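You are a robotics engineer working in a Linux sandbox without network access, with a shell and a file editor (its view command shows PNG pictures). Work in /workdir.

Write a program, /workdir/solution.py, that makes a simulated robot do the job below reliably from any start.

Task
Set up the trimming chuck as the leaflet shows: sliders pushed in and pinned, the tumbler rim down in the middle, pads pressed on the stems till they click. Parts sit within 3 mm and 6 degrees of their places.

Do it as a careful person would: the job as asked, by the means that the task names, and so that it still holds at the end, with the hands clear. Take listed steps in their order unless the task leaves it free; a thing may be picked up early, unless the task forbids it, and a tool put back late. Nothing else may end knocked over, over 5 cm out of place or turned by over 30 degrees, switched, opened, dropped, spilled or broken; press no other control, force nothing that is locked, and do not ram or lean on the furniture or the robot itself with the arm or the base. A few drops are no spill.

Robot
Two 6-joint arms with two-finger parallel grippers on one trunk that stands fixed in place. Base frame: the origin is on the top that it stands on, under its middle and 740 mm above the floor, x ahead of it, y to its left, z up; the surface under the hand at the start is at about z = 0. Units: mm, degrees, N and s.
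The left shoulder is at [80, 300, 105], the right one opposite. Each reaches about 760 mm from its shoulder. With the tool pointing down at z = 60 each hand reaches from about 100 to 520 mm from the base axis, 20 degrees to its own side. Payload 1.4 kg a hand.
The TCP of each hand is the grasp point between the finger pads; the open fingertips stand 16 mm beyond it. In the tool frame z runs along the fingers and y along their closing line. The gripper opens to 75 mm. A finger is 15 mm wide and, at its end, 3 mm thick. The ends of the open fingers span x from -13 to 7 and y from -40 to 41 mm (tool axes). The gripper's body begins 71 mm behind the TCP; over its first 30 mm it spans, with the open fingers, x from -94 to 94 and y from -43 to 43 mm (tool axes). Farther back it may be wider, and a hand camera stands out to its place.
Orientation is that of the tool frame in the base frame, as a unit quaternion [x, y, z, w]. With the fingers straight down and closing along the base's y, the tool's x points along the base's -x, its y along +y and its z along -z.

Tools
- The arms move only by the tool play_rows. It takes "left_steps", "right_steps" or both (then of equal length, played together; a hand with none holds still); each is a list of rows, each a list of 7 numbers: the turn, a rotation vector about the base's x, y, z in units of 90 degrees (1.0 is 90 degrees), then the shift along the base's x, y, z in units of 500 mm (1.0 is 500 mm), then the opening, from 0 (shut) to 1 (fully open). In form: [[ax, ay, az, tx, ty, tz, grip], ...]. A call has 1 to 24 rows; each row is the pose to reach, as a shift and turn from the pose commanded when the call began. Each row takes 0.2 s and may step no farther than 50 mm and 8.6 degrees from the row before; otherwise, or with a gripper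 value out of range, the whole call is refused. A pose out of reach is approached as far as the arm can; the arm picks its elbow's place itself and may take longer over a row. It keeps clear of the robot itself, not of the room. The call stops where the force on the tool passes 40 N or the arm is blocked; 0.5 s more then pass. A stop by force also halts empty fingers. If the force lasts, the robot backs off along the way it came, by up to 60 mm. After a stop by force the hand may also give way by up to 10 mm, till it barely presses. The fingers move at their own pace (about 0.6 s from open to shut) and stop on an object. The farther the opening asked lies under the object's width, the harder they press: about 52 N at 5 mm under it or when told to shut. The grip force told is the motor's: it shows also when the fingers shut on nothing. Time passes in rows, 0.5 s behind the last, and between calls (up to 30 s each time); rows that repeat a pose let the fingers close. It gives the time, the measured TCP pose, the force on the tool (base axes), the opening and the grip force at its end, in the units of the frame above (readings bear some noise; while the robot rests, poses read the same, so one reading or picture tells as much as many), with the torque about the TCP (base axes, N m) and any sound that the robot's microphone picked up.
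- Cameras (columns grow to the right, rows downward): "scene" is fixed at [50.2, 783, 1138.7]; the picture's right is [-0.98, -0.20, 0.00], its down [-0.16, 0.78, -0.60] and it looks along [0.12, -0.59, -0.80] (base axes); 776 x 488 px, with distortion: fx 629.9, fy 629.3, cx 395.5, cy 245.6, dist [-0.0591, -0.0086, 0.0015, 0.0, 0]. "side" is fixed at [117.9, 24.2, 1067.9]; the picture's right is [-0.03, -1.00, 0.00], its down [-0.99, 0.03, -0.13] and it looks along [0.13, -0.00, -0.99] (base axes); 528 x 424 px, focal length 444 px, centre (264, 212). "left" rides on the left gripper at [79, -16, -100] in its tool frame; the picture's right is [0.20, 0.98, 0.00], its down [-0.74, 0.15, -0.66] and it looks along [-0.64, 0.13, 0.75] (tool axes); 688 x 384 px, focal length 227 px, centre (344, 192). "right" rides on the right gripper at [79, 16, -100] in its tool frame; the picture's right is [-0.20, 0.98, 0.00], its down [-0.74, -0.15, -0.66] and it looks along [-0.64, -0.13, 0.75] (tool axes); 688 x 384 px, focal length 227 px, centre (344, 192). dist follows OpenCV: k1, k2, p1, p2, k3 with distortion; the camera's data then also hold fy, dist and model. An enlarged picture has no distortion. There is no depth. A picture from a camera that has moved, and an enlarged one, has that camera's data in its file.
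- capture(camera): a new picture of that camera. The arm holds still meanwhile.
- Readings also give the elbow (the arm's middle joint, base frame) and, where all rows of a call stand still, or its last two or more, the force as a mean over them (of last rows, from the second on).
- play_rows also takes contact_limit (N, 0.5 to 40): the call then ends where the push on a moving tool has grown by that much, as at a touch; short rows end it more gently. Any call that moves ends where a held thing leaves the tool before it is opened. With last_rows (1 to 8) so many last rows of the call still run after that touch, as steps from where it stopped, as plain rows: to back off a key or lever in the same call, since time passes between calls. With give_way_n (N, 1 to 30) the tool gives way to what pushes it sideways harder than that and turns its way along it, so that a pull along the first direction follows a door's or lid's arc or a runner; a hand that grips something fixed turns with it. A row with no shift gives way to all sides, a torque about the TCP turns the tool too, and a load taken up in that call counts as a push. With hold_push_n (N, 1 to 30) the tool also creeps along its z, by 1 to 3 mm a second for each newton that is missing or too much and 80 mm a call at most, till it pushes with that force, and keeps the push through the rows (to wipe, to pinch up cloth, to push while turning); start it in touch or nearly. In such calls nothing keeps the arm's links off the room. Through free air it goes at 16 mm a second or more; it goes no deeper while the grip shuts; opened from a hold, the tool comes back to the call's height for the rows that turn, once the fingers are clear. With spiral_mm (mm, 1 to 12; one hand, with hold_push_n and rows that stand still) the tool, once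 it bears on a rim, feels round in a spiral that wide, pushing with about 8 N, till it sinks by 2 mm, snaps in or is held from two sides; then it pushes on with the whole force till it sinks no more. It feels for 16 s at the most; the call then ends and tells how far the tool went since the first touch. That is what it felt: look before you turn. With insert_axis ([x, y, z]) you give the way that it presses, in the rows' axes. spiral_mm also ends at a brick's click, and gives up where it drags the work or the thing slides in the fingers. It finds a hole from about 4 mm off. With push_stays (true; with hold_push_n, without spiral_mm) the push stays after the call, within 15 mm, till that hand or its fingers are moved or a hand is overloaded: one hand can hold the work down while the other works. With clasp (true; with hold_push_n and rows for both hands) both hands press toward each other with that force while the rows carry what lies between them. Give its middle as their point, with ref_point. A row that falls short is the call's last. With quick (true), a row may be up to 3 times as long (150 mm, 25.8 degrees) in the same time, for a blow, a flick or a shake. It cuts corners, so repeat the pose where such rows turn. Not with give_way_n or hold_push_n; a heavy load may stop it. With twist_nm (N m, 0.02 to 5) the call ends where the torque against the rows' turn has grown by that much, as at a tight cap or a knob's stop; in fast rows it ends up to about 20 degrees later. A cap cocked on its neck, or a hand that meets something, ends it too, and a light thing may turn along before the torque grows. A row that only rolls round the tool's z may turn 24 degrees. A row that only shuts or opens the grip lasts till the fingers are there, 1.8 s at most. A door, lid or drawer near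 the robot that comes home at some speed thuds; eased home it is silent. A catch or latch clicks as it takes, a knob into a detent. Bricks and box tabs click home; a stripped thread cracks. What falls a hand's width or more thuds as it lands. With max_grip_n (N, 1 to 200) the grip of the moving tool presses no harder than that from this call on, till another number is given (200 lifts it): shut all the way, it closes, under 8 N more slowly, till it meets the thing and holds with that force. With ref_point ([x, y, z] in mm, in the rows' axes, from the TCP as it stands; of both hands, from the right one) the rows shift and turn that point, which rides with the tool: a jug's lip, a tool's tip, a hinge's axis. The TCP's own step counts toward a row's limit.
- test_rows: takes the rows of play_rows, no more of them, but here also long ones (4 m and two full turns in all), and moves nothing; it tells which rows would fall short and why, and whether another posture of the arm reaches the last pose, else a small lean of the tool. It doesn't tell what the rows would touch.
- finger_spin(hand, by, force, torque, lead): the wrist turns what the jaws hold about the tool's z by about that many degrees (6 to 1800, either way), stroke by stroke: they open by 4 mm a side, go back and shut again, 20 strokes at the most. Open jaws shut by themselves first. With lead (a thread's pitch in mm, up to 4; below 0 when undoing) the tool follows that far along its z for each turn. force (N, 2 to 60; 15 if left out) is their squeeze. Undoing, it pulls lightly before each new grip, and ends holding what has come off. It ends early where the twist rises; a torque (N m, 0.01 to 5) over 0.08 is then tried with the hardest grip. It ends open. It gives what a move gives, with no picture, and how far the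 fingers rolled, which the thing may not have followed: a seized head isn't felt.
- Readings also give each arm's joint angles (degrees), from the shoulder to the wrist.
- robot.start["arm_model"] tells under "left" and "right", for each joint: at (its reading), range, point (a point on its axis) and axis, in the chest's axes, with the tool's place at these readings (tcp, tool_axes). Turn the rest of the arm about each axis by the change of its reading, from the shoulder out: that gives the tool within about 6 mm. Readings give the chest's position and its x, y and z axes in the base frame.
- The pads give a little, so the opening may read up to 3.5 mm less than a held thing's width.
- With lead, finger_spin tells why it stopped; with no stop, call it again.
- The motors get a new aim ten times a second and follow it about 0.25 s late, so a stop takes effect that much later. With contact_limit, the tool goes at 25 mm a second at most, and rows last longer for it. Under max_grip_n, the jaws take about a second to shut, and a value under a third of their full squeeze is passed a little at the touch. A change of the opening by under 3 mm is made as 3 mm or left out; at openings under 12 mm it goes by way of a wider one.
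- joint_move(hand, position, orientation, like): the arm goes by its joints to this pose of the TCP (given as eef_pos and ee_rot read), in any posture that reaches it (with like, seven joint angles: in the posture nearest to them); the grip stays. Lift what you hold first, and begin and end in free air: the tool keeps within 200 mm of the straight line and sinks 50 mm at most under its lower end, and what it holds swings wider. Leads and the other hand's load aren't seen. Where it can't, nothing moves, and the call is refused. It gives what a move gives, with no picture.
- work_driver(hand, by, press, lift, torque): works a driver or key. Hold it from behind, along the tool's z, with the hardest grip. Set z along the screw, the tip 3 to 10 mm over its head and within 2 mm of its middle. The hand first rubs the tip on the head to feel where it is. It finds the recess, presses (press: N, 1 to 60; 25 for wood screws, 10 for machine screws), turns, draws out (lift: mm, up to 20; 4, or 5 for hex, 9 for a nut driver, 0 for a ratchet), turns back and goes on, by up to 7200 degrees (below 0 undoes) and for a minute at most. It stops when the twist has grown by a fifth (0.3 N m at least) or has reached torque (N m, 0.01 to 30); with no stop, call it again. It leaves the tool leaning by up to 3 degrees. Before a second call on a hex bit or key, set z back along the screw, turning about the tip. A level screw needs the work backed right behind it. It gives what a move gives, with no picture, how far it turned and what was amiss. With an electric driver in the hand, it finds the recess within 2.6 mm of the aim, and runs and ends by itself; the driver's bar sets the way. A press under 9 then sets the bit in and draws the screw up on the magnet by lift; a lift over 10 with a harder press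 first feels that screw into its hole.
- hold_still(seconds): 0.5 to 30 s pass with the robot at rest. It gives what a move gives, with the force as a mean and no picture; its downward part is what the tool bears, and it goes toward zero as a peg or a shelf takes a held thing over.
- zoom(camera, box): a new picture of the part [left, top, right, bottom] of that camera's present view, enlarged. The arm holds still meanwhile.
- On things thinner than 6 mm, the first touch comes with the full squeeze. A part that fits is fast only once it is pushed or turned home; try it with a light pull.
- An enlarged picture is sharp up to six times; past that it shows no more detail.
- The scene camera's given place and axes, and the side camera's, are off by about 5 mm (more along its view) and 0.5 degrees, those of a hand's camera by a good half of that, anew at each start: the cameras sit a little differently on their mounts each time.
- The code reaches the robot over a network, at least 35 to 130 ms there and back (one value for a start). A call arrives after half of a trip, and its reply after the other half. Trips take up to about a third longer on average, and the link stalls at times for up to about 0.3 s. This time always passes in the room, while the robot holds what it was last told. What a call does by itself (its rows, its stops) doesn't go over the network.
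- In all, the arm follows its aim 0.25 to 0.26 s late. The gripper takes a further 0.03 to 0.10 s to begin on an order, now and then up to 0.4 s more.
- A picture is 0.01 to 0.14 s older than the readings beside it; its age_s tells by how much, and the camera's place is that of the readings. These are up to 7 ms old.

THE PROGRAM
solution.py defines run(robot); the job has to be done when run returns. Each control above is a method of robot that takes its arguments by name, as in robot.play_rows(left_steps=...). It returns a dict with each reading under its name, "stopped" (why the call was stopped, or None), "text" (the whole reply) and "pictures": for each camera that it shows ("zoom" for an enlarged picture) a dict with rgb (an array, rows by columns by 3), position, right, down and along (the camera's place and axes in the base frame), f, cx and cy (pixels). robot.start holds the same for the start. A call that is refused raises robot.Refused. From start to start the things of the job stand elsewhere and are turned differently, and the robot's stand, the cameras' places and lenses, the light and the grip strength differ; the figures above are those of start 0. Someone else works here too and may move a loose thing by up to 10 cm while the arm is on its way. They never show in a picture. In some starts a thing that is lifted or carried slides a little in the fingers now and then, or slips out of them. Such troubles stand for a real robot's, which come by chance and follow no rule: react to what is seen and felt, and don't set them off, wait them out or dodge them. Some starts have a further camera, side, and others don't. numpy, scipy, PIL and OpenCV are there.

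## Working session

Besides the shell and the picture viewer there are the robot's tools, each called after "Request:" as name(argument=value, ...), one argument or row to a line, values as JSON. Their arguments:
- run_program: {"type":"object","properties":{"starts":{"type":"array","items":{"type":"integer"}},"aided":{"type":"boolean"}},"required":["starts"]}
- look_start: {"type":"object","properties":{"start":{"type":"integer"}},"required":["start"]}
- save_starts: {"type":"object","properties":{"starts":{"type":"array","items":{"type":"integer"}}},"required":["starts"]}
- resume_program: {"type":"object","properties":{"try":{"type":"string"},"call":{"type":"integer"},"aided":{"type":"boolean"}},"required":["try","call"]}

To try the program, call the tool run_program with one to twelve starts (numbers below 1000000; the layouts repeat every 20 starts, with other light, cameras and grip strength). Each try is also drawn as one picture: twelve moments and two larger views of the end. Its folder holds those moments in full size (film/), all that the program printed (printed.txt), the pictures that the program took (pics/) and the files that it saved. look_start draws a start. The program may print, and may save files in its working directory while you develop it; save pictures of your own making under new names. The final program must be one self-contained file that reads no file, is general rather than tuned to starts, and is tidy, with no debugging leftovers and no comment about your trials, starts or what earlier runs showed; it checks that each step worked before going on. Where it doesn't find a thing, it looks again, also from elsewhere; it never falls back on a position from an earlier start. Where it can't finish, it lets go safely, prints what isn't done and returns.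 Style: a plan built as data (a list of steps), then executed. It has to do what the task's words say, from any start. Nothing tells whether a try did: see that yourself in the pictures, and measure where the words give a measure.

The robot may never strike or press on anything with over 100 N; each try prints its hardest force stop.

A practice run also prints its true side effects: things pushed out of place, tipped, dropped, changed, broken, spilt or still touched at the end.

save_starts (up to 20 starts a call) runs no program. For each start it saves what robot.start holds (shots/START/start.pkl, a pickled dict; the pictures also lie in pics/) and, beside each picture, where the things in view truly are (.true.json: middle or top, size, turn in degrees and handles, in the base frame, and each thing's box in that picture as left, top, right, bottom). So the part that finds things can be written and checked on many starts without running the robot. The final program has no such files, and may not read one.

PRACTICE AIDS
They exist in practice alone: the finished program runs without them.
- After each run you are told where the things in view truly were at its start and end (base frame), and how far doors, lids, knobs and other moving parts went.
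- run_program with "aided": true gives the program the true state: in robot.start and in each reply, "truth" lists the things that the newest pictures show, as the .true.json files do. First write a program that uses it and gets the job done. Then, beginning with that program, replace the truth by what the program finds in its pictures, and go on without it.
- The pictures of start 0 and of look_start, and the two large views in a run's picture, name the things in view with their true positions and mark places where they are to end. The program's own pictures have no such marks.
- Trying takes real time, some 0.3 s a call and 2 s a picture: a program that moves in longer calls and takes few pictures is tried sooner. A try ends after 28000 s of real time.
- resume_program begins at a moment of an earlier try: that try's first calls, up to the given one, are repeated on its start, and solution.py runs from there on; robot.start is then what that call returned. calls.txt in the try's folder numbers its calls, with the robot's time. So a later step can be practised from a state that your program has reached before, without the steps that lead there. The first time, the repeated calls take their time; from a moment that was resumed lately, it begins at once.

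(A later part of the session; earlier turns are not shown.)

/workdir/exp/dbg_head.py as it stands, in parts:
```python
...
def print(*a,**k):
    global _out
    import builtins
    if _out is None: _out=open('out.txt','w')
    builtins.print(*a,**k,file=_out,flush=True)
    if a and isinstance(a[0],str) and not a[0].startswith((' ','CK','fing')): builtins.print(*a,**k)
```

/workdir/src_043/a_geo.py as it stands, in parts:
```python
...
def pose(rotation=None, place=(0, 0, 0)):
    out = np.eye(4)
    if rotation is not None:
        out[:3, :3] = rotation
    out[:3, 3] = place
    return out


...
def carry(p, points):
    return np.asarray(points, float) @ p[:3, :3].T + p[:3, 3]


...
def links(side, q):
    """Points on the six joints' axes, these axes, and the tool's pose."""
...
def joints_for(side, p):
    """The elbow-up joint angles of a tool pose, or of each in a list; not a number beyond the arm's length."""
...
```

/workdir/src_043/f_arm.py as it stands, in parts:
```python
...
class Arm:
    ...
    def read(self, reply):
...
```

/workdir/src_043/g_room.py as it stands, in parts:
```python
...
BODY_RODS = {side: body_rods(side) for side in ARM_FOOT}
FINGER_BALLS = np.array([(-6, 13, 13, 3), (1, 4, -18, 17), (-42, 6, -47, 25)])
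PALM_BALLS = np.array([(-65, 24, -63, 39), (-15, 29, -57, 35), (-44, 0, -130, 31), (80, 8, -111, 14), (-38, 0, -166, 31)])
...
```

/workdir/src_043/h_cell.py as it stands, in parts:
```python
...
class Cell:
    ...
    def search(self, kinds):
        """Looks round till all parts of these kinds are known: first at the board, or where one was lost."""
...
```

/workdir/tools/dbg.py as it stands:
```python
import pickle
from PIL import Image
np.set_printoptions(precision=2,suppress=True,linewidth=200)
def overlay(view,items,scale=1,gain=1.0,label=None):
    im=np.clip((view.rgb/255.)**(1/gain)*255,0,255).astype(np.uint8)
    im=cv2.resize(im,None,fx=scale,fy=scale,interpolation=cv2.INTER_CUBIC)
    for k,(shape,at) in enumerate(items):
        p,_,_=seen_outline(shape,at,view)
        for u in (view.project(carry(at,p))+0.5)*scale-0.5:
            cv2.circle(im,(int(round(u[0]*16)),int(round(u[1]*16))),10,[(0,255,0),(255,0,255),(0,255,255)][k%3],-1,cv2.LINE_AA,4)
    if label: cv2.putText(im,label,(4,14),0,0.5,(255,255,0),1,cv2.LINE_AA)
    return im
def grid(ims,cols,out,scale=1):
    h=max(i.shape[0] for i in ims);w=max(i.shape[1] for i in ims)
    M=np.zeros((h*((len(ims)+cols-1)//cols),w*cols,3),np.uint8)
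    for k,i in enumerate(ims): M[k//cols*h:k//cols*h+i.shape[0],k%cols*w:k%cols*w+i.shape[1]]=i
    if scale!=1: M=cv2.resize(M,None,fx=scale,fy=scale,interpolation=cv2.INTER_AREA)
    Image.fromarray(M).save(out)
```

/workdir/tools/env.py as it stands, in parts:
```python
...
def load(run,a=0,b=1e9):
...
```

Request:
run_program(
  starts=[406,407,411,416,417,419],
)

```text
start 406: the program ran to its end; ended at 736 s after 459 calls; force stops 0; side effects: none; picture: runs/044_start406/film.png
truly, at the start (base frame, mm): jaw slider middle [454.0, 239.0, 26.0], turned -27.0 degrees; locking pin middle [445.0, 315.0, 30.0], turned -90.0 degrees; jaw stem middle [445.0, -125.0, 42.0], turned -90.0 degrees; jaw slider middle [342.0, 224.0, 26.0], turned 115.0 degrees; locking pin middle [390.0, 315.0, 30.0], turned -90.0 degrees; jaw stem middle [395.0, -125.0, 42.0], turned -90.0 degrees; jaw slider middle [181.0, 213.0, 14.0], turned 177.0 degrees; locking pin middle [335.0, 315.0, 30.0], turned -90.0 degrees; jaw stem middle [345.0, -125.0, 42.0], turned -90.0 degrees; upturned tumbler middle [237.0, -114.0, 55.0], turned 5.0 degrees; jaw pad middle [506.0, -244.0, 17.0], turned -80.0 degrees; jaw pad middle [445.0, -269.0, 17.0], turned 132.0 degrees; jaw pad middle [196.0, -194.0, 17.0], turned 91.0 degrees; chuck plate middle [355.0, 50.0, 28.0], turned -90.0 degrees; chuck board middle [355.0, 50.0, 14.0], turned -90.0 degrees; chuck leaflet middle [618.0, 74.0, 133.0], turned -89.0 degrees
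truly, at the end (base frame, mm): jaw slider middle [414.0, 50.0, 50.0], turned 0.0 degrees; locking pin middle [318.0, 114.0, 46.0], turned -151.0 degrees; jaw stem middle [396.0, 50.0, 74.0], turned -75.0 degrees; jaw slider middle [325.0, 101.0, 50.0], turned 119.0 degrees; locking pin middle [429.0, 50.0, 46.0], turned -95.0 degrees; jaw stem middle [334.0, 86.0, 74.0], turned -60.0 degrees; jaw slider middle [326.0, -1.0, 50.0], turned -120.0 degrees; locking pin middle [318.0, -14.0, 46.0], turned 150.0 degrees; jaw stem middle [335.0, 14.0, 74.0], turned -75.0 degrees; upturned tumbler middle [354.0, 51.0, 71.0], turned 17.0 degrees; jaw pad middle [396.0, 50.0, 102.0], turned -78.0 degrees; jaw pad middle [335.0, 14.0, 102.0], turned -100.0 degrees; jaw pad middle [334.0, 86.0, 102.0], turned 155.0 degrees; orange t-shirt middle [364.0, 632.0, 32.0], its own corners (two of the hem, then the upper outer ends) [[359.0, 711.0, 1.0], [369.0, 639.0, 1.0], [266.0, 582.0, 1.0], [441.0, 687.0, 1.0]], the middle of its top edge [342.0, 548.0, 5.0], 21% lying open; chuck plate middle [355.0, 50.0, 28.0], turned -90.0 degrees; chuck board middle [355.0, 50.0, 14.0], turned -90.0 degrees
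Trouble with 'press pad 3 on till it clicks': the left arm was stopped: out of reach
Trouble with 'press pad 3 on till it clicks': the left arm was stopped: out of reach
The chuck is set up.

start 407: the program ran to its end; ended at 691 s after 435 calls; force stops 0; side effects: none; picture: runs/044_start407/film.png
truly, at the start (base frame, mm): jaw slider middle [448.0, 225.0, 26.0], turned 0.0 degrees; locking pin middle [445.0, 315.0, 30.0], turned -90.0 degrees; jaw stem middle [445.0, -125.0, 42.0], turned -90.0 degrees; jaw slider middle [360.0, 225.0, 26.0], turned 0.0 degrees; locking pin middle [390.0, 315.0, 30.0], turned -90.0 degrees; jaw stem middle [395.0, -125.0, 42.0], turned -90.0 degrees; jaw slider middle [272.0, 211.0, 26.0], turned 92.0 degrees; locking pin middle [335.0, 315.0, 30.0], turned -90.0 degrees; jaw stem middle [345.0, -125.0, 42.0], turned -90.0 degrees; upturned tumbler middle [130.0, -140.0, 24.0], turned 78.0 degrees; jaw pad middle [473.0, -253.0, 22.0], turned 84.0 degrees; jaw pad middle [407.0, -280.0, 17.0], turned 177.0 degrees; jaw pad middle [285.0, -181.0, 22.0], turned -7.0 degrees; chuck plate middle [355.0, 50.0, 28.0], turned -90.0 degrees; chuck board middle [355.0, 50.0, 14.0], turned -90.0 degrees; chuck leaflet middle [627.0, 61.0, 133.0], turned -85.0 degrees
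truly, at the end (base frame, mm): jaw slider middle [414.0, 50.0, 50.0], turned 0.0 degrees; locking pin middle [429.0, 50.0, 46.0], turned -91.0 degrees; jaw stem middle [335.0, 85.0, 74.0], turned -59.0 degrees; jaw slider middle [325.0, -1.0, 50.0], turned -120.0 degrees; locking pin middle [318.0, 114.0, 46.0], turned -150.0 degrees; jaw stem middle [396.0, 50.0, 74.0], turned -75.0 degrees; jaw slider middle [325.0, 101.0, 50.0], turned 120.0 degrees; locking pin middle [318.0, -14.0, 46.0], turned 164.0 degrees; jaw stem middle [335.0, 15.0, 74.0], turned -75.0 degrees; upturned tumbler middle [355.0, 51.0, 71.0], turned -162.0 degrees; jaw pad middle [396.0, 50.0, 102.0], turned 93.0 degrees; jaw pad middle [335.0, 15.0, 102.0], turned -81.0 degrees; jaw pad middle [335.0, 85.0, 102.0], turned 16.0 degrees; orange t-shirt middle [364.0, 632.0, 32.0], its own corners (two of the hem, then the upper outer ends) [[359.0, 711.0, 1.0], [369.0, 639.0, 1.0], [266.0, 582.0, 1.0], [441.0, 687.0, 1.0]], the middle of its top edge [342.0, 548.0, 5.0], 21% lying open; chuck plate middle [355.0, 50.0, 28.0], turned -90.0 degrees; chuck board middle [355.0, 50.0, 14.0], turned -90.0 degrees
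The chuck is set up.

start 411: the program ran to its end; ended at 678 s after 435 calls; force stops 0; side effects: none; picture: runs/044_start411/film.png
truly, at the start (base frame, mm): jaw slider middle [462.0, 216.0, 26.0], turned -119.0 degrees; locking pin middle [445.0, 315.0, 30.0], turned -90.0 degrees; jaw stem middle [445.0, -125.0, 42.0], turned -90.0 degrees; jaw slider middle [360.0, 225.0, 26.0], turned 0.0 degrees; locking pin middle [390.0, 315.0, 30.0], turned -90.0 degrees; jaw stem middle [395.0, -125.0, 42.0], turned -90.0 degrees; jaw slider middle [272.0, 225.0, 26.0], turned 0.0 degrees; locking pin middle [264.0, 291.0, 29.0], turned 97.0 degrees; jaw stem middle [345.0, -125.0, 42.0], turned -90.0 degrees; upturned tumbler middle [152.0, -153.0, 24.0], turned -96.0 degrees; jaw pad middle [478.0, -220.0, 22.0], turned -165.0 degrees; jaw pad middle [398.0, -198.0, 22.0], turned 91.0 degrees; jaw pad middle [314.0, -205.0, 22.0], turned 90.0 degrees; chuck plate middle [355.0, 50.0, 28.0], turned -90.0 degrees; chuck board middle [355.0, 50.0, 14.0], turned -90.0 degrees; chuck leaflet middle [633.0, 133.0, 133.0], turned -93.0 degrees
truly, at the end (base frame, mm): jaw slider middle [326.0, 101.0, 50.0], turned 120.0 degrees; locking pin middle [318.0, 114.0, 46.0], turned -154.0 degrees; jaw stem middle [395.0, 50.0, 74.0], turned -76.0 degrees; jaw slider middle [414.0, 50.0, 50.0], turned 1.0 degrees; locking pin middle [318.0, -14.0, 46.0], turned 165.0 degrees; jaw stem middle [335.0, 85.0, 74.0], turned -62.0 degrees; jaw slider middle [325.0, -2.0, 50.0], turned -120.0 degrees; locking pin middle [429.0, 50.0, 46.0], turned 101.0 degrees; jaw stem middle [334.0, 13.0, 74.0], turned -75.0 degrees; upturned tumbler middle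 [355.0, 50.0, 71.0], turned 117.0 degrees; jaw pad middle [395.0, 50.0, 102.0], turned -140.0 degrees; jaw pad middle [334.0, 13.0, 102.0], turned 135.0 degrees; jaw pad middle [335.0, 85.0, 102.0], turned 104.0 degrees; orange t-shirt middle [364.0, 632.0, 32.0], its own corners (two of the hem, then the upper outer ends) [[359.0, 711.0, 1.0], [369.0, 639.0, 1.0], [266.0, 582.0, 1.0], [441.0, 687.0, 1.0]], the middle of its top edge [342.0, 548.0, 5.0], 21% lying open; chuck plate middle [355.0, 50.0, 28.0], turned -90.0 degrees; chuck board middle [355.0, 50.0, 14.0], turned -90.0 degrees
The chuck is set up.

start 416: the program ran to its end; ended at 800 s after 505 calls; force stops 0; side effects: none; picture: runs/044_start416/film.png
truly, at the start (base frame, mm): jaw slider middle [460.0, 256.0, 26.0], turned -118.0 degrees; locking pin middle [445.0, 315.0, 30.0], turned -90.0 degrees; jaw stem middle [445.0, -125.0, 42.0], turned -90.0 degrees; jaw slider middle [360.0, 225.0, 26.0], turned 0.0 degrees; locking pin middle [390.0, 315.0, 30.0], turned -90.0 degrees; jaw stem middle [395.0, -125.0, 42.0], turned -90.0 degrees; jaw slider middle [182.0, 193.0, 14.0], turned -50.0 degrees; locking pin middle [335.0, 315.0, 30.0], turned -90.0 degrees; jaw stem middle [345.0, -125.0, 42.0], turned -90.0 degrees; upturned tumbler middle [131.0, -154.0, 24.0], turned 89.0 degrees; jaw pad middle [515.0, -173.0, 17.0], turned -93.0 degrees; jaw pad middle [484.0, -250.0, 22.0], turned 155.0 degrees; jaw pad middle [320.0, -229.0, 22.0], turned -168.0 degrees; chuck plate middle [355.0, 50.0, 28.0], turned -90.0 degrees; chuck board middle [355.0, 50.0, 14.0], turned -90.0 degrees; chuck leaflet middle [631.0, 129.0, 133.0], turned -88.0 degrees
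truly, at the end (base frame, mm): jaw slider middle [325.0, 101.0, 50.0], turned 120.0 degrees; locking pin middle [429.0, 50.0, 46.0], turned -100.0 degrees; jaw stem middle [396.0, 50.0, 74.0], turned -75.0 degrees; jaw slider middle [414.0, 50.0, 50.0], turned -1.0 degrees; locking pin middle [318.0, 114.0, 46.0], turned -152.0 degrees; jaw stem middle [334.0, 86.0, 74.0], turned -59.0 degrees; jaw slider middle [325.0, -1.0, 50.0], turned -120.0 degrees; locking pin middle [317.0, -14.0, 46.0], turned 162.0 degrees; jaw stem middle [334.0, 14.0, 74.0], turned -77.0 degrees; upturned tumbler middle [354.0, 49.0, 71.0], turned -165.0 degrees; jaw pad middle [334.0, 86.0, 102.0], turned 36.0 degrees; jaw pad middle [396.0, 50.0, 102.0], turned 173.0 degrees; jaw pad middle [334.0, 14.0, 102.0], turned -121.0 degrees; orange t-shirt middle [364.0, 632.0, 32.0], its own corners (two of the hem, then the upper outer ends) [[359.0, 711.0, 1.0], [369.0, 639.0, 1.0], [266.0, 582.0, 1.0], [441.0, 687.0, 1.0]], the middle of its top edge [342.0, 548.0, 5.0], 21% lying open; chuck plate middle [355.0, 50.0, 28.0], turned -90.0 degrees; chuck board middle [355.0, 50.0, 14.0], turned -90.0 degrees
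Trouble with 'push slider 2 in': the left arm was stopped: stopped in row 7 (left hand): the held thing left the tool; the commanded pose is now the measured one
The slider has slipped out of the left hand.
The chuck is set up.

start 417: the program ran to its end; ended at 687 s after 425 calls; force stops 0; side effects: none; picture: runs/044_start417/film.png
truly, at the start (base frame, mm): jaw slider middle [511.0, 134.0, 19.0], turned -90.0 degrees; locking pin middle [500.0, 299.0, 17.0], turned 173.0 degrees; jaw stem middle [445.0, -125.0, 42.0], turned -90.0 degrees; jaw slider middle [349.0, 251.0, 26.0], turned -117.0 degrees; locking pin middle [425.0, 292.0, 29.0], turned -32.0 degrees; jaw stem middle [395.0, -125.0, 42.0], turned -90.0 degrees; jaw slider middle [198.0, 232.0, 21.0], turned -119.0 degrees; locking pin middle [335.0, 315.0, 30.0], turned -90.0 degrees; jaw stem middle [345.0, -125.0, 42.0], turned -90.0 degrees; upturned tumbler middle [182.0, -108.0, 43.0], turned 19.0 degrees; jaw pad middle [464.0, -173.0, 22.0], turned -134.0 degrees; jaw pad middle [479.0, -258.0, 22.0], turned -48.0 degrees; jaw pad middle [263.0, -189.0, 22.0], turned -139.0 degrees; chuck plate middle [355.0, 50.0, 28.0], turned -90.0 degrees; chuck board middle [355.0, 50.0, 14.0], turned -90.0 degrees; chuck leaflet middle [635.0, 50.0, 133.0], turned -90.0 degrees
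truly, at the end (base frame, mm): jaw slider middle [326.0, -1.0, 50.0], turned -120.0 degrees; locking pin middle [429.0, 50.0, 46.0], turned 155.0 degrees; jaw stem middle [395.0, 50.0, 74.0], turned -75.0 degrees; jaw slider middle [325.0, 101.0, 50.0], turned 120.0 degrees; locking pin middle [318.0, 115.0, 46.0], turned -94.0 degrees; jaw stem middle [334.0, 86.0, 74.0], turned -60.0 degrees; jaw slider middle [414.0, 50.0, 50.0], turned -1.0 degrees; locking pin middle [318.0, -14.0, 46.0], turned 150.0 degrees; jaw stem middle [335.0, 14.0, 74.0], turned -74.0 degrees; upturned tumbler middle [354.0, 51.0, 71.0], turned 65.0 degrees; jaw pad middle [335.0, 14.0, 102.0], turned -84.0 degrees; jaw pad middle [395.0, 50.0, 102.0], turned -27.0 degrees; jaw pad middle [334.0, 86.0, 102.0], turned -115.0 degrees; orange t-shirt middle [364.0, 632.0, 32.0], its own corners (two of the hem, then the upper outer ends) [[359.0, 711.0, 1.0], [369.0, 639.0, 1.0], [266.0, 582.0, 1.0], [441.0, 687.0, 1.0]], the middle of its top edge [342.0, 548.0, 5.0], 21% lying open; chuck plate middle [355.0, 50.0, 28.0], turned -90.0 degrees; chuck board middle [355.0, 50.0, 14.0], turned -90.0 degrees
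Trouble with 'push slider 2 in': the left arm was stopped: out of reach
The chuck is set up.

start 419: the program ran to its end; ended at 625 s after 408 calls; force stops 0; side effects: none; picture: runs/044_start419/film.png
truly, at the start (base frame, mm): jaw slider middle [411.0, 125.0, 26.0], turned 59.0 degrees; locking pin middle [433.0, 215.0, 29.0], turned -179.0 degrees; jaw stem middle [395.0, -225.0, 42.0], turned -90.0 degrees; jaw slider middle [330.0, 129.0, 26.0], turned 156.0 degrees; locking pin middle [340.0, 215.0, 30.0], turned -90.0 degrees; jaw stem middle [345.0, -225.0, 42.0], turned -90.0 degrees; jaw slider middle [247.0, 139.0, 26.0], turned 146.0 degrees; locking pin middle [285.0, 215.0, 30.0], turned -90.0 degrees; jaw stem middle [295.0, -225.0, 42.0], turned -90.0 degrees; upturned tumbler middle [137.0, -231.0, 48.0], turned 151.0 degrees; jaw pad middle [440.0, -291.0, 22.0], turned -22.0 degrees; jaw pad middle [431.0, -358.0, 22.0], turned 26.0 degrees; jaw pad middle [267.0, -263.0, 22.0], turned -171.0 degrees; orange t-shirt middle [314.0, 532.0, 32.0], its own corners (two of the hem, then the upper outer ends) [[309.0, 611.0, 1.0], [319.0, 539.0, 1.0], [216.0, 482.0, 1.0], [391.0, 587.0, 1.0]], the middle of its top edge [292.0, 448.0, 5.0], 21% lying open; chuck plate middle [305.0, -50.0, 28.0], turned -90.0 degrees; chuck board middle [305.0, -50.0, 14.0], turned -90.0 degrees
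truly, at the end (base frame, mm): jaw slider middle [364.0, -50.0, 50.0], turned 0.0 degrees; locking pin middle [268.0, -114.0, 46.0], turned 65.0 degrees; jaw stem middle [284.0, -85.0, 74.0], turned -60.0 degrees; jaw slider middle [275.0, 1.0, 50.0], turned 119.0 degrees; locking pin middle [379.0, -50.0, 46.0], turned -81.0 degrees; jaw stem middle [346.0, -50.0, 74.0], turned -59.0 degrees; jaw slider middle [275.0, -101.0, 50.0], turned -120.0 degrees; locking pin middle [268.0, 14.0, 46.0], turned -131.0 degrees; jaw stem middle [284.0, -15.0, 74.0], turned -43.0 degrees; upturned tumbler middle [306.0, -49.0, 71.0], turned -140.0 degrees; jaw pad middle [346.0, -50.0, 102.0], turned -12.0 degrees; jaw pad middle [284.0, -85.0, 102.0], turned 86.0 degrees; jaw pad middle [284.0, -15.0, 102.0], turned -95.0 degrees; orange t-shirt middle [314.0, 532.0, 32.0], its own corners (two of the hem, then the upper outer ends) [[309.0, 611.0, 1.0], [319.0, 539.0, 1.0], [216.0, 482.0, 1.0], [391.0, 587.0, 1.0]], the middle of its top edge [292.0, 448.0, 5.0], 21% lying open; chuck plate middle [305.0, -50.0, 28.0], turned -90.0 degrees; chuck board middle [305.0, -50.0, 14.0], turned -90.0 degrees
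The chuck is set up.
```

View /workdir/runs/044_start416/film.png

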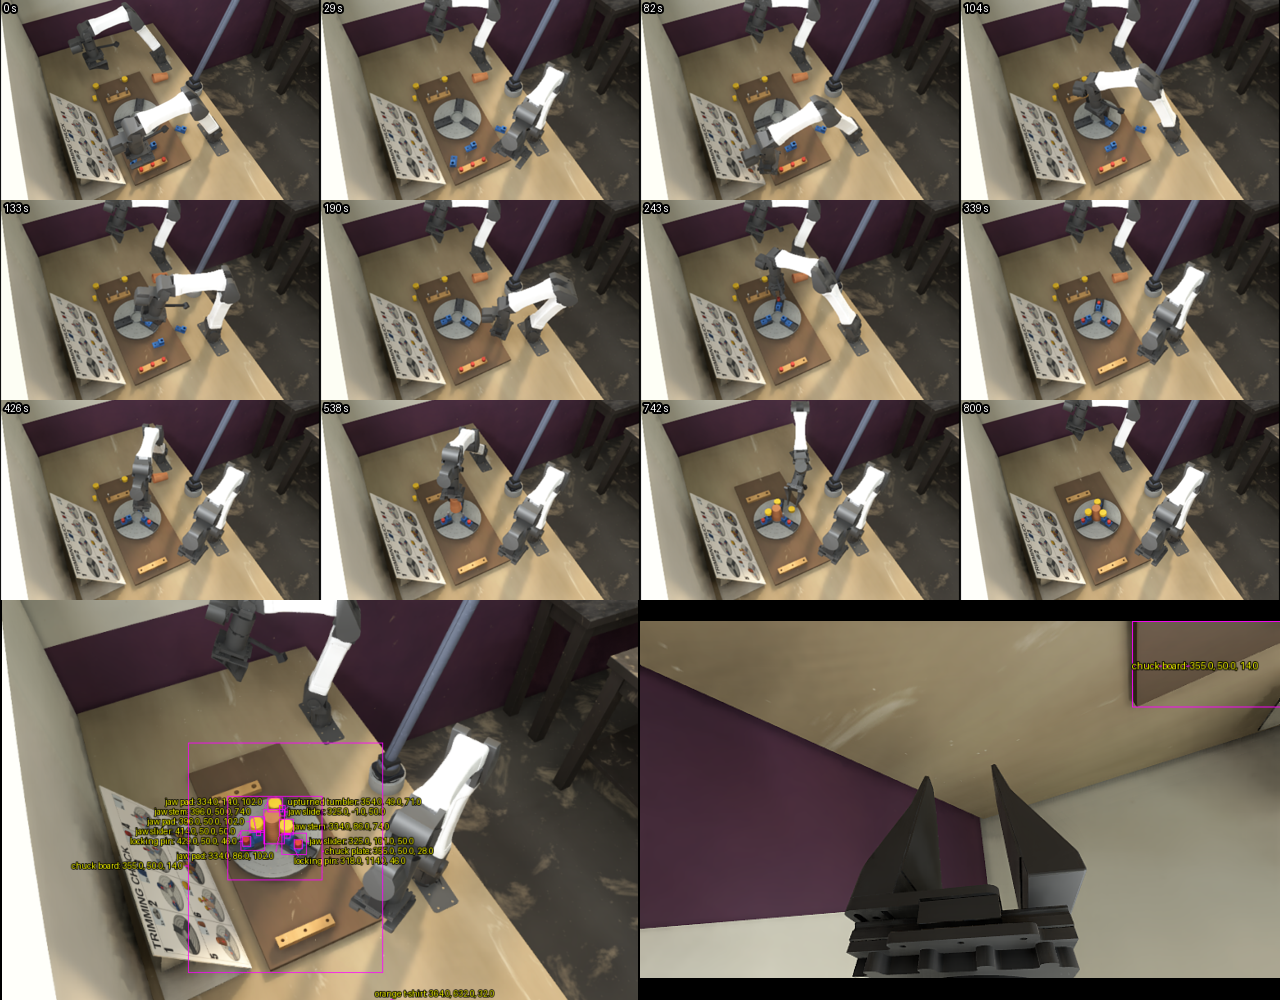

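```bash
cd /workdir && cp solution.py final_044.py; ls runs/044_start416 runs/044_start416/film; ls runs/044_start416/pics | wc -l; du -sh runs; df -h /workdir | tail -1
```

```text
runs/044_start416:
calls.txt
film
film.png
pics
printed.txt
solution.py

runs/044_start416/film:
00_0s.png
01_29s.png
02_82s.png
03_104s.png
04_133s.png
05_190s.png
06_243s.png
07_339s.png
08_426s.png
09_538s.png
10_742s.png
11_800s.png
448
28G	runs
/dev/vda        252G   30G   52G  37% /
```

```bash
cd /workdir && for d in runs/0[0-2]*_start* runs/03[0-9]_start*; do rm -rf $d/pics; done; du -sh runs; df -h /workdir | tail -1
```

```text
18G	runs
/dev/vda        252G   20G   62G  25% /
```

Request:
run_program(
  starts=[503,505,508,509,512,518],
)

```text
start 503: the program ran to its end; ended at 702 s after 449 calls; force stops 0; side effects: none; picture: runs/045_start503/film.png
truly, at the start (base frame, mm): jaw slider middle [448.0, 325.0, 26.0], turned 0.0 degrees; locking pin middle [445.0, 415.0, 30.0], turned -90.0 degrees; jaw stem middle [445.0, -25.0, 42.0], turned -90.0 degrees; jaw slider middle [360.0, 325.0, 26.0], turned 0.0 degrees; locking pin middle [390.0, 415.0, 30.0], turned -90.0 degrees; jaw stem middle [395.0, -25.0, 42.0], turned -90.0 degrees; jaw slider middle [185.0, 0.0, 14.0], turned -91.0 degrees; locking pin middle [335.0, 415.0, 30.0], turned -90.0 degrees; jaw stem middle [345.0, -25.0, 42.0], turned -90.0 degrees; upturned tumbler middle [260.0, -40.0, 55.0], turned -90.0 degrees; jaw pad middle [516.0, -110.0, 17.0], turned -95.0 degrees; jaw pad middle [421.0, -180.0, 17.0], turned -178.0 degrees; jaw pad middle [314.0, -105.0, 22.0], turned 90.0 degrees; chuck plate middle [355.0, 150.0, 28.0], turned -90.0 degrees; chuck board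 middle [355.0, 150.0, 14.0], turned -90.0 degrees; chuck leaflet middle [625.0, 180.0, 133.0], turned -90.0 degrees
truly, at the end (base frame, mm): jaw slider middle [326.0, 99.0, 50.0], turned -120.0 degrees; locking pin middle [429.0, 150.0, 46.0], turned -119.0 degrees; jaw stem middle [335.0, 115.0, 74.0], turned -74.0 degrees; jaw slider middle [414.0, 150.0, 50.0], turned 0.0 degrees; locking pin middle [318.0, 86.0, 46.0], turned 140.0 degrees; jaw stem middle [397.0, 150.0, 74.0], turned -59.0 degrees; jaw slider middle [326.0, 201.0, 50.0], turned 120.0 degrees; locking pin middle [318.0, 214.0, 46.0], turned -13.0 degrees; jaw stem middle [335.0, 186.0, 74.0], turned -59.0 degrees; upturned tumbler middle [355.0, 151.0, 71.0], turned -29.0 degrees; jaw pad middle [335.0, 186.0, 102.0], turned -48.0 degrees; jaw pad middle [335.0, 115.0, 102.0], turned -42.0 degrees; jaw pad middle [397.0, 150.0, 102.0], turned 29.0 degrees; chuck plate middle [355.0, 150.0, 28.0], turned -90.0 degrees; chuck board middle [355.0, 150.0, 14.0], turned -90.0 degrees; orange t-shirt middle [364.0, 732.0, 32.0], its own corners (two of the hem, then the upper outer ends) [[359.0, 811.0, 1.0], [369.0, 739.0, 1.0], [266.0, 682.0, 1.0], [441.0, 787.0, 1.0]], the middle of its top edge [342.0, 648.0, 5.0], 21% lying open
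The chuck is set up.

start 505: the program ran to its end; ended at 667 s after 434 calls; force stops 0; side effects: none; picture: runs/045_start505/film.png
truly, at the start (base frame, mm): jaw slider middle [441.0, 249.0, 26.0], turned -9.0 degrees; locking pin middle [395.0, 315.0, 30.0], turned -90.0 degrees; jaw stem middle [395.0, -125.0, 42.0], turned -90.0 degrees; jaw slider middle [313.0, 245.0, 26.0], turned 156.0 degrees; locking pin middle [340.0, 315.0, 30.0], turned -90.0 degrees; jaw stem middle [345.0, -125.0, 42.0], turned -90.0 degrees; jaw slider middle [135.0, 238.0, 19.0], turned -129.0 degrees; locking pin middle [285.0, 315.0, 30.0], turned -90.0 degrees; jaw stem middle [295.0, -125.0, 42.0], turned -90.0 degrees; upturned tumbler middle [210.0, -140.0, 55.0], turned -90.0 degrees; jaw pad middle [454.0, -250.0, 17.0], turned 136.0 degrees; jaw pad middle [344.0, -204.0, 22.0], turned 4.0 degrees; jaw pad middle [264.0, -205.0, 22.0], turned 90.0 degrees; chuck plate middle [305.0, 50.0, 28.0], turned -90.0 degrees; chuck board middle [305.0, 50.0, 14.0], turned -90.0 degrees; chuck leaflet middle [585.0, 36.0, 133.0], turned -89.0 degrees
truly, at the end (base frame, mm): jaw slider middle [364.0, 50.0, 50.0], turned 0.0 degrees; locking pin middle [268.0, 114.0, 46.0], turned -146.0 degrees; jaw stem middle [346.0, 50.0, 74.0], turned -76.0 degrees; jaw slider middle [275.0, 102.0, 50.0], turned 120.0 degrees; locking pin middle [268.0, -14.0, 46.0], turned 154.0 degrees; jaw stem middle [284.0, 86.0, 74.0], turned -59.0 degrees; jaw slider middle [275.0, -1.0, 50.0], turned -120.0 degrees; locking pin middle [379.0, 50.0, 46.0], turned -105.0 degrees; jaw stem middle [284.0, 14.0, 74.0], turned -60.0 degrees; upturned tumbler middle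 [305.0, 50.0, 71.0], turned -79.0 degrees; jaw pad middle [346.0, 50.0, 102.0], turned 146.0 degrees; jaw pad middle [284.0, 14.0, 102.0], turned 49.0 degrees; jaw pad middle [284.0, 86.0, 102.0], turned -180.0 degrees; orange t-shirt middle [314.0, 632.0, 32.0], its own corners (two of the hem, then the upper outer ends) [[309.0, 711.0, 1.0], [319.0, 639.0, 1.0], [216.0, 582.0, 1.0], [391.0, 687.0, 1.0]], the middle of its top edge [292.0, 548.0, 5.0], 21% lying open; chuck plate middle [305.0, 50.0, 28.0], turned -90.0 degrees; chuck board middle [305.0, 50.0, 14.0], turned -90.0 degrees
The chuck is set up.

start 508: the program ran to its end; ended at 605 s after 412 calls; force stops 0; side effects: none; picture: runs/045_start508/film.png
truly, at the start (base frame, mm): jaw slider middle [428.0, 209.0, 26.0], turned -166.0 degrees; locking pin middle [395.0, 265.0, 30.0], turned -90.0 degrees; jaw stem middle [395.0, -175.0, 42.0], turned -90.0 degrees; jaw slider middle [310.0, 175.0, 26.0], turned 0.0 degrees; locking pin middle [340.0, 265.0, 30.0], turned -90.0 degrees; jaw stem middle [345.0, -175.0, 42.0], turned -90.0 degrees; jaw slider middle [160.0, 180.0, 25.0], turned 43.0 degrees; locking pin middle [285.0, 265.0, 30.0], turned -90.0 degrees; jaw stem middle [295.0, -175.0, 42.0], turned -90.0 degrees; upturned tumbler middle [127.0, -187.0, 43.0], turned 130.0 degrees; jaw pad middle [427.0, -321.0, 17.0], turned 50.0 degrees; jaw pad middle [317.0, -276.0, 22.0], turned -93.0 degrees; jaw pad middle [231.0, -220.0, 22.0], turned -41.0 degrees; orange t-shirt middle [314.0, 582.0, 32.0], its own corners (two of the hem, then the upper outer ends) [[309.0, 661.0, 1.0], [319.0, 589.0, 1.0], [216.0, 532.0, 1.0], [391.0, 637.0, 1.0]], the middle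 of its top edge [292.0, 498.0, 5.0], 21% lying open; chuck plate middle [305.0, 0.0, 28.0], turned -90.0 degrees; chuck board middle [305.0, 0.0, 14.0], turned -90.0 degrees
truly, at the end (base frame, mm): jaw slider middle [276.0, -51.0, 50.0], turned -120.0 degrees; locking pin middle [268.0, -64.0, 46.0], turned 161.0 degrees; jaw stem middle [285.0, -35.0, 74.0], turned -59.0 degrees; jaw slider middle [364.0, 0.0, 50.0], turned 0.0 degrees; locking pin middle [268.0, 64.0, 46.0], turned -139.0 degrees; jaw stem middle [346.0, 0.0, 74.0], turned -75.0 degrees; jaw slider middle [275.0, 51.0, 50.0], turned 120.0 degrees; locking pin middle [379.0, 0.0, 46.0], turned -92.0 degrees; jaw stem middle [284.0, 36.0, 74.0], turned -63.0 degrees; upturned tumbler middle [305.0, 1.0, 71.0], turned 129.0 degrees; jaw pad middle [284.0, 36.0, 102.0], turned -124.0 degrees; jaw pad middle [346.0, 0.0, 102.0], turned -75.0 degrees; jaw pad middle [285.0, -35.0, 102.0], turned -9.0 degrees; orange t-shirt middle [314.0, 582.0, 32.0], its own corners (two of the hem, then the upper outer ends) [[309.0, 661.0, 1.0], [319.0, 589.0, 1.0], [216.0, 532.0, 1.0], [391.0, 637.0, 1.0]], the middle of its top edge [292.0, 498.0, 5.0], 21% lying open; chuck plate middle [305.0, 0.0, 28.0], turned -90.0 degrees; chuck board middle [305.0, 0.0, 14.0], turned -90.0 degrees
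The chuck is set up.

start 509: the program ran to its end; ended at 711 s after 451 calls; force stops 0; side effects: none; picture: runs/045_start509/film.png
truly, at the start (base frame, mm): jaw slider middle [447.0, 220.0, 26.0], turned -88.0 degrees; locking pin middle [485.0, 317.0, 21.0], turned 91.0 degrees; jaw stem middle [445.0, -125.0, 42.0], turned -90.0 degrees; jaw slider middle [360.0, 225.0, 26.0], turned 0.0 degrees; locking pin middle [390.0, 315.0, 30.0], turned -90.0 degrees; jaw stem middle [395.0, -125.0, 42.0], turned -90.0 degrees; jaw slider middle [197.0, 209.0, 14.0], turned 90.0 degrees; locking pin middle [335.0, 315.0, 30.0], turned -90.0 degrees; jaw stem middle [345.0, -125.0, 42.0], turned -90.0 degrees; upturned tumbler middle [227.0, -119.0, 55.0], turned 102.0 degrees; jaw pad middle [478.0, -219.0, 22.0], turned 150.0 degrees; jaw pad middle [334.0, -270.0, 17.0], turned 100.0 degrees; jaw pad middle [230.0, -189.0, 22.0], turned 159.0 degrees; chuck plate middle [355.0, 50.0, 28.0], turned -90.0 degrees; chuck board middle [355.0, 50.0, 14.0], turned -90.0 degrees; chuck leaflet middle [623.0, 76.0, 133.0], turned -92.0 degrees
truly, at the end (base frame, mm): jaw slider middle [414.0, 50.0, 50.0], turned 0.0 degrees; locking pin middle [318.0, 114.0, 46.0], turned 102.0 degrees; jaw stem middle [396.0, 50.0, 74.0], turned -76.0 degrees; jaw slider middle [325.0, -2.0, 50.0], turned -120.0 degrees; locking pin middle [429.0, 50.0, 46.0], turned -98.0 degrees; jaw stem middle [334.0, 85.0, 74.0], turned -59.0 degrees; jaw slider middle [325.0, 101.0, 50.0], turned 120.0 degrees; locking pin middle [318.0, -15.0, 46.0], turned 151.0 degrees; jaw stem middle [334.0, 13.0, 74.0], turned -75.0 degrees; upturned tumbler middle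 [354.0, 50.0, 71.0], turned 145.0 degrees; jaw pad middle [334.0, 13.0, 102.0], turned -158.0 degrees; jaw pad middle [396.0, 50.0, 102.0], turned -171.0 degrees; jaw pad middle [334.0, 85.0, 102.0], turned -169.0 degrees; orange t-shirt middle [364.0, 632.0, 32.0], its own corners (two of the hem, then the upper outer ends) [[359.0, 711.0, 1.0], [369.0, 639.0, 1.0], [266.0, 582.0, 1.0], [441.0, 687.0, 1.0]], the middle of its top edge [342.0, 548.0, 5.0], 21% lying open; chuck plate middle [355.0, 50.0, 28.0], turned -90.0 degrees; chuck board middle [355.0, 50.0, 14.0], turned -90.0 degrees
The chuck is set up.

start 512: the program ran to its end; ended at 685 s after 440 calls; force stops 0; side effects: none; picture: runs/045_start512/film.png
truly, at the start (base frame, mm): jaw slider middle [488.0, 232.0, 26.0], turned -140.0 degrees; locking pin middle [445.0, 315.0, 30.0], turned -90.0 degrees; jaw stem middle [445.0, -125.0, 42.0], turned -90.0 degrees; jaw slider middle [373.0, 265.0, 26.0], turned 147.0 degrees; locking pin middle [390.0, 315.0, 30.0], turned -90.0 degrees; jaw stem middle [395.0, -125.0, 42.0], turned -90.0 degrees; jaw slider middle [192.0, 89.0, 19.0], turned 101.0 degrees; locking pin middle [335.0, 315.0, 30.0], turned -90.0 degrees; jaw stem middle [345.0, -125.0, 42.0], turned -90.0 degrees; upturned tumbler middle [168.0, -154.0, 43.0], turned 149.0 degrees; jaw pad middle [450.0, -205.0, 22.0], turned 90.0 degrees; jaw pad middle [508.0, -217.0, 16.0], turned -36.0 degrees; jaw pad middle [314.0, -205.0, 22.0], turned 90.0 degrees; chuck plate middle [355.0, 50.0, 28.0], turned -90.0 degrees; chuck board middle [355.0, 50.0, 14.0], turned -90.0 degrees; chuck leaflet middle [635.0, 61.0, 133.0], turned -91.0 degrees
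truly, at the end (base frame, mm): jaw slider middle [325.0, -2.0, 50.0], turned -120.0 degrees; locking pin middle [318.0, 114.0, 46.0], turned -154.0 degrees; jaw stem middle [396.0, 50.0, 74.0], turned -56.0 degrees; jaw slider middle [325.0, 101.0, 50.0], turned 120.0 degrees; locking pin middle [429.0, 50.0, 46.0], turned -97.0 degrees; jaw stem middle [334.0, 85.0, 74.0], turned -76.0 degrees; jaw slider middle [414.0, 50.0, 50.0], turned 0.0 degrees; locking pin middle [318.0, -14.0, 46.0], turned 140.0 degrees; jaw stem middle [334.0, 14.0, 74.0], turned -75.0 degrees; upturned tumbler middle [354.0, 51.0, 71.0], turned 164.0 degrees; jaw pad middle [334.0, 85.0, 102.0], turned 122.0 degrees; jaw pad middle [396.0, 50.0, 102.0], turned -33.0 degrees; jaw pad middle [334.0, 14.0, 102.0], turned 136.0 degrees; orange t-shirt middle [364.0, 632.0, 32.0], its own corners (two of the hem, then the upper outer ends) [[359.0, 711.0, 1.0], [369.0, 639.0, 1.0], [266.0, 582.0, 1.0], [441.0, 687.0, 1.0]], the middle of its top edge [342.0, 548.0, 5.0], 21% lying open; chuck plate middle [355.0, 50.0, 28.0], turned -90.0 degrees; chuck board middle [355.0, 50.0, 14.0], turned -90.0 degrees
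The chuck is set up.

start 518: the program ran to its end; ended at 704 s after 431 calls; force stops 0; side effects: none; picture: runs/045_start518/film.png
truly, at the start (base frame, mm): jaw slider middle [513.0, 172.0, 19.0], turned -89.0 degrees; locking pin middle [445.0, 265.0, 30.0], turned -90.0 degrees; jaw stem middle [445.0, -175.0, 42.0], turned -90.0 degrees; jaw slider middle [360.0, 175.0, 26.0], turned 0.0 degrees; locking pin middle [390.0, 265.0, 30.0], turned -90.0 degrees; jaw stem middle [395.0, -175.0, 42.0], turned -90.0 degrees; jaw slider middle [188.0, 148.0, 20.0], turned 162.0 degrees; locking pin middle [335.0, 265.0, 30.0], turned -90.0 degrees; jaw stem middle [345.0, -175.0, 42.0], turned -90.0 degrees; upturned tumbler middle [216.0, -201.0, 55.0], turned 47.0 degrees; jaw pad middle [460.0, -306.0, 22.0], turned 65.0 degrees; jaw pad middle [366.0, -296.0, 22.0], turned -174.0 degrees; jaw pad middle [314.0, -255.0, 22.0], turned 90.0 degrees; chuck leaflet middle [614.0, -124.0, 133.0], turned -92.0 degrees; orange t-shirt middle [364.0, 582.0, 32.0], its own corners (two of the hem, then the upper outer ends) [[359.0, 661.0, 1.0], [369.0, 589.0, 1.0], [266.0, 532.0, 1.0], [441.0, 637.0, 1.0]], the middle of its top edge [342.0, 498.0, 5.0], 21% lying open; chuck plate middle [355.0, 0.0, 28.0], turned -90.0 degrees
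truly, at the end (base frame, mm): jaw slider middle [325.0, -51.0, 50.0], turned -120.0 degrees; locking pin middle [318.0, 64.0, 46.0], turned -151.0 degrees; jaw stem middle [395.0, 0.0, 74.0], turned -58.0 degrees; jaw slider middle [414.0, 0.0, 50.0], turned 0.0 degrees; locking pin middle [318.0, -64.0, 46.0], turned 161.0 degrees; jaw stem middle [334.0, -35.0, 74.0], turned -62.0 degrees; jaw slider middle [325.0, 51.0, 50.0], turned 120.0 degrees; locking pin middle [429.0, 0.0, 46.0], turned -90.0 degrees; jaw stem middle [334.0, 35.0, 74.0], turned -74.0 degrees; upturned tumbler middle [355.0, 0.0, 71.0], turned 74.0 degrees; jaw pad middle [334.0, -35.0, 102.0], turned 125.0 degrees; jaw pad middle [334.0, 35.0, 102.0], turned -70.0 degrees; jaw pad middle [395.0, 0.0, 102.0], turned 93.0 degrees; orange t-shirt middle [364.0, 582.0, 32.0], its own corners (two of the hem, then the upper outer ends) [[359.0, 661.0, 1.0], [369.0, 589.0, 1.0], [266.0, 532.0, 1.0], [441.0, 637.0, 1.0]], the middle of its top edge [342.0, 498.0, 5.0], 21% lying open
The chuck is set up.
```

```bash
cd /workdir; python tools/why.py 043_start306 2>&1 | cut -c1-600; python tools/why.py 043_start337 2>&1 | cut -c1-600; grep -n -i "reach" runs/044_start406/calls.txt | cut -c1-400 | head; head -5 runs/044_start406/calls.txt | cut -c1-300; cat tools/why.py; cat tools/cl.py; cat tools/rnd.py
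```

```text
043_start30 399 left  (row 3: the arm would meet the robot's body; short by 4.0 mm and 0.0 degrees) [ 189. -174.   35.] [ 81.  36.   0.  80.  47. 123.  87.]
043_start30 409 left  (row 3: the arm would meet the robot's body; short by 5.0 mm and 0.0 degrees) [ 190. -174.   36.] [ 81.  36.   0.  80.  47. 123.  87.]
043_start33 78 left  (row 5: the arm would meet the robot's body; short by 5.0 mm and 0.0 degrees) [197. 242.  46.] [ 30.  -9.   0. 133.  62.  97.   1.]
1 0.9 s joint_move
2 2.9 s play_rows
3 3.7 s joint_move
4 5.7 s play_rows
5 8.9 s play_rows
import pickle,re,glob,sys,numpy as np
for f in sorted(glob.glob('/workdir/runs/%s*/calls.pkl'%sys.argv[1])):
    C=pickle.load(open(f,'rb'))
    for i,(n,name,k,r) in enumerate(C):
        for line in r.get('text','').split('\n'):
            if 'out of reach' in line or 'leant' in line or 'stopped' in line:
                s='left' if 'left' in line else 'right'
                print(f[14:25],n,re.sub(r'hand out of reach, approached as far as the arm can: row \d+|; the commanded pose.*','',line)[:120],np.round(r[s+'_eef_pos']),np.round(r[s+'_joint angles']))
# cl.py RUN a b side : calls
import pickle,sys
c=pickle.load(open(f'/workdir/runs/{sys.argv[1]}/calls.pkl','rb')); a,b=int(sys.argv[2]),int(sys.argv[3]); s=sys.argv[4]
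for n,name,k,r in c:
    if a<=n<=b and name not in('zoom',): print(n,name,'t=%.0f'%r.get('time_s',0),r.get(s+'_eef_pos'),r.get(s+'_ft_force'),r.get(s+'_opening'),r.get('stopped'),r.get('heard'))
# rnd.py KIND SEED N : random awkward placements, prints failures
exec(open('tools/pl.py').read().rsplit("if __name__",1)[0])
import io,contextlib
rng=np.random.default_rng(int(sys.argv[2])); kind={k.name:k for k in KINDS}[sys.argv[1]]; bad=0; T=0; L=[]
for it in range(int(sys.argv[3])):
    lay=int(rng.choice([0,1,3,4,5,13,15])); cell=mkcell(lay)
    j0=rng.integers(len(kind.seats)); p=cell.of_kind(kind)[j0]; home=p.middle()[:2]
    for k in KINDS[:KINDS.index(kind)+1]:
        for j,o in enumerate(cell.of_kind(k)): o.at=k.seats[j]; o.seat=j
    p.seat=None
    while 1:
        rest=[r for r in kind.rests if abs(r[2,2])<.2 or abs(r[2,2])>.99 and kind not in(PIN,STEM) and (r[2,2]>0 or kind is PAD)]
        rest=rest[rng.integers(len(rest))] if rng.random()<.6 or kind in (PIN,STEM) else about(Z,rng.uniform(0,360))
        if os.environ.get('UP'): rest=about(Y,180)
        spot=home+rng.uniform(-75,75,2) if rng.random()<.5 else home*rng.random()+rng.normal(0,40,2); p.at=resting(kind,rest,spot)
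        ob=Obstacles([(FIXTURE,HERE,0),(RING,HERE,0),(LEAFLET,cell.leaflet,0)]+[(o.kind.shape,o.at,0) for o in cell.parts if o is not p])
        if ob.room(carry(p.at,kind.skin),np.zeros(len(kind.skin)))>-.3: break
    t0=time.time(); o=playout(cell,[kind]); T+=time.time()-t0; L.append(len(o.split()))
    if 'FAIL' in o or '~' in o or L[-1]>3: bad+='FAIL' in o; print(lay,np.round(spot),'tilt %.0f yaw %.0f'%(angle(rest[:,2],Z),np.degrees(np.arctan2(rest[1,2],rest[0,2]))),o[:150].replace('no hand can bring a ',''),'%.0fs'%(time.time()-t0),flush=True)
print(kind.name,'failed',bad,'of',it+1,'time %.0f'%T)
```

```bash
cd /workdir && ls tools; cat tools/env.py | head -40; cat > tools/gb.py <<'E'
# gb.py : body_room at all logged guard stops
import pickle,glob,re,numpy as np
exec(open('/workdir/final_044.py').read())
def parts(side,q,opening):
    (_, shoulder, elbow, knuckle, *_), _, tool = links(side, q)
    balls = np.vstack([FINGER_BALLS + [0, opening / 2, 0, 0], PALM_BALLS])
    balls = np.vstack([balls, balls * [1, -1, 1, 1]])
    starts, ends, radii = map(np.array, zip((shoulder, elbow, 51), *BODY_RODS[side]))
    spans, offsets = ends - starts, np.vstack([carry(tool, balls[:, :3]), knuckle, (elbow + knuckle) / 2])[:, None] - starts
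    along = np.clip((offsets * spans).sum(2) / (spans ** 2).sum(1), 0, 1)
    D=(np.linalg.norm(offsets - along[..., None] * spans, axis=2) - radii - np.r_[balls[:, 3], 58, 25][:, None])
    o=np.dstack(np.unravel_index(np.argsort(D,axis=None),D.shape))[0][:3]
    return ' '.join('b%d-r%d:%.0f'%(i,j,D[i,j]) for i,j in o)
for f in sorted(glob.glob('/workdir/runs/0[34]*/calls.pkl')+glob.glob('/workdir/runs/02[789]*/calls.pkl')):
    try: C=pickle.load(open(f,'rb'))
    except Exception as e: continue
    for n,name,k,r in C:
        for line in r.get('text','').split('\n'):
            if 'would meet' in line:
                s='left' if 'left' in line else 'right'
                q=joints_for(s,pose(Rotation.from_quat(r[s+'_ee_rot']).as_matrix(),r[s+'_eef_pos']))
                print(f[14:26],n,s,re.search(r'would meet[^;]*',line).group(0)[10:],re.search(r'short by [\d.]+',line).group(0),np.round(r[s+'_eef_pos']),np.degrees(q).round(),round(r[s+'_opening']),parts(s,q,r[s+'_opening']))
E
python tools/gb.py
```

```text
am.py
ba.py
cal.py
cl.py
col.py
col2.py
cv.py
dbg.py
det.py
env.py
fi.py
fing.py
gr.py
hole.py
lay.py
lk.py
mont.py
o.sh
pl.py
rect.py
rg.py
rgd.py
rge.py
rge2.py
rgt.py
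rgv.py
rnd.py
sc.py
sclose.py
sl1.py
slides.py
st1.py
st11.py
st2.py
st3.py
st4.py
st5.py
st6.py
st7.py
st8.py
st9.py
stemcases.pkl
stemclose.pkl
stk.py
sub.py
t1.py
t2.py
t3.py
why.py
wt.py
wt2.py
import glob,time,json,sys,os
LOG=[]
for f in sorted(glob.glob('/workdir/src/*.py')): exec(compile(open(f).read(),f,'exec'))
exec(open('/workdir/tools/dbg.py').read())
def rd(r,s): return pose(Rotation.from_quat(r[s+'_ee_rot']).as_matrix(),r[s+'_eef_pos'])
def mkview(d):
    v=View.__new__(View); v.rgb=cv2.imdecode(d['jpg'],1); v.f,v.cx,v.cy,v.camera=d['f'],d['cx'],d['cy'],d['camera']
    v.height,v.width=v.rgb.shape[:2]; v.screens=[]; v.valid=True; v.layers={}; v.cast=d.get('cast',np.zeros(2)); return v
def load(run,a=0,b=1e9):
    f=open(glob.glob(f'/workdir/runs/{run}*/log.pkl')[0],'rb'); lg=[]
    try:
        while 1: x=pickle.load(f); lg+=x if isinstance(x,list) else [x]
    except (EOFError,pickle.UnpicklingError): pass
    lg=[l for l in lg if a<=l.get('n',a)<=b]
    for l in lg:
        if 'views' in l:
            l['views']=[mkview(d) for d in l['views']]
            if 'tool' in l:
                for v in l['views']: v.screens=[(hand_shape(round(l.get('width',75))),l['tool'],1.0)]
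    return lg
def loadck(path):
    import types; m=types.ModuleType('<run_path>'); m.__dict__.update(globals()); sys.modules['<run_path>']=m
    class FR: n=0
    class Up(pickle.Unpickler):
        def persistent_load(s,p):
            if p=='robot': return FR()
            if p in('layers','reply'): return {}
            k=[k for k in KINDS if k.name==p[1:]][0]; return k if p[0]=='K' else k.shape
    return Up(open(glob.glob('/workdir/runs/%s*/ck_%s.pkl'%path)[0],'rb')).load()
027_start56/ 98 left  the robot's body short by 6.0 [168. 199.  35.] [-45.  -5.  43. -29.   1.  -4.] 37 b14-r0:5 b6-r0:8 b14-r4:33
028_start66/ 413 left  the robot's body short by 6.0 [ 188. -174.   36.] [-81.  37. -11. -42.  33.  87.] 48 b14-r7:18 b6-r7:23 b14-r8:45
028_start66/ 423 left  the robot's body short by 4.0 [ 198. -179.   29.] [-79.  51. -37. -19.  29.  84.] 47 b14-r7:17 b6-r7:22 b14-r8:30
028_start67/ 326 left  the other arm short by 17.0 [ 111. -166.  135.] [-91.  31. -25. -21.  36.  86.] 48 b12-r8:14 b16-r9:22 b9-r8:30
028_start77/ 76 left  the robot's body short by 6.0 [198. 244.  44.] [-30.  -8.  43. -28.   7.   1.] 39 b14-r0:3 b6-r0:4 b14-r4:31
031_start106 399 left  the robot's body short by 4.0 [ 188. -174.   36.] [-81.  35.  -8. -44.  33.  87.] 48 b14-r7:19 b6-r7:24 b14-r8:46
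031_start106 409 left  the robot's body short by 6.0 [ 198. -179.   32.] [-79.  53. -40. -17.  30.  84.] 48 b14-r7:18 b6-r7:23 b14-r8:29
034_start13/ 4742 right  the other arm short by 6.0 [ 64. 104. 203.] [ 90.  30. -42.  -4.  -1.   1.] 74 b3-r7:16 b3-r6:19 b11-r6:36
034_start15/ 2406 left  the other arm short by 5.0 [ 103. -140.  153.] [ -95.   30.  -27.  -10.   13. -100.] 75 b16-r9:23 b2-r8:29 b4-r8:29
037_start19/ 2234 right  the other arm short by 22.0 [ 52.  85. 154.] [ 92.  31. -33.  -5.   0.   6.] 37 b16-r7:35 b11-r6:35 b3-r6:36
039_start216 303 left  the robot's body short by 8.0 [  91. -173.   73.] [-88.  26.  -4. -46.  18.  75.] 62 b12-r8:17 b8-r7:19 b10-r8:21
039_start216 312 left  the robot's body short by 5.0 [ 100. -178.   56.] [-85.  18.  19. -77.  13.  74.] 62 b8-r7:18 b9-r7:19 b8-r8:24
039_start216 322 left  the robot's body short by 5.0 [ 100. -182.   55.] [-85.  19.  18. -77.  13.  74.] 62 b9-r7:17 b8-r7:17 b8-r8:21
041_start0/c 568 right  the robot's body short by 4.0 [ 163. -140.   83.] [ 58. -31.  47. -40.   0.   3.] 60 b6-r0:5 b14-r0:8 b6-r8:20
041_start17/ 88 left  the robot's body short by 4.0 [199. 244.  40.] [-29.  -8.  43. -29.   6.  -1.] 39 b14-r0:3 b6-r0:5 b14-r4:30
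043_start306 399 left  the robot's body short by 4.0 [ 189. -174.   35.] [-81.  37. -10. -43.  33.  87.] 48 b14-r7:17 b6-r7:22 b14-r8:45
043_start306 409 left  the robot's body short by 5.0 [ 190. -174.   36.] [-81.  36. -10. -43.  33.  87.] 48 b14-r7:19 b6-r7:23 b14-r8:45
043_start337 78 left  the robot's body short by 5.0 [197. 242.  46.] [-30.  -9.  43. -28.   7.   1.] 38 b14-r0:3 b6-r0:4 b14-r4:31
043_start346 422 left  the robot's body short by 3.0 [ 190. -175.   36.] [-81.  36. -10. -43.  33.  87.] 49 b14-r7:19 b6-r7:23 b14-r8:44
043_start346 432 left  the robot's body short by 6.0 [ 191. -174.   37.] [-81.  36. -10. -43.  33.  87.] 49 b14-r7:19 b6-r7:23 b14-r8:45
```

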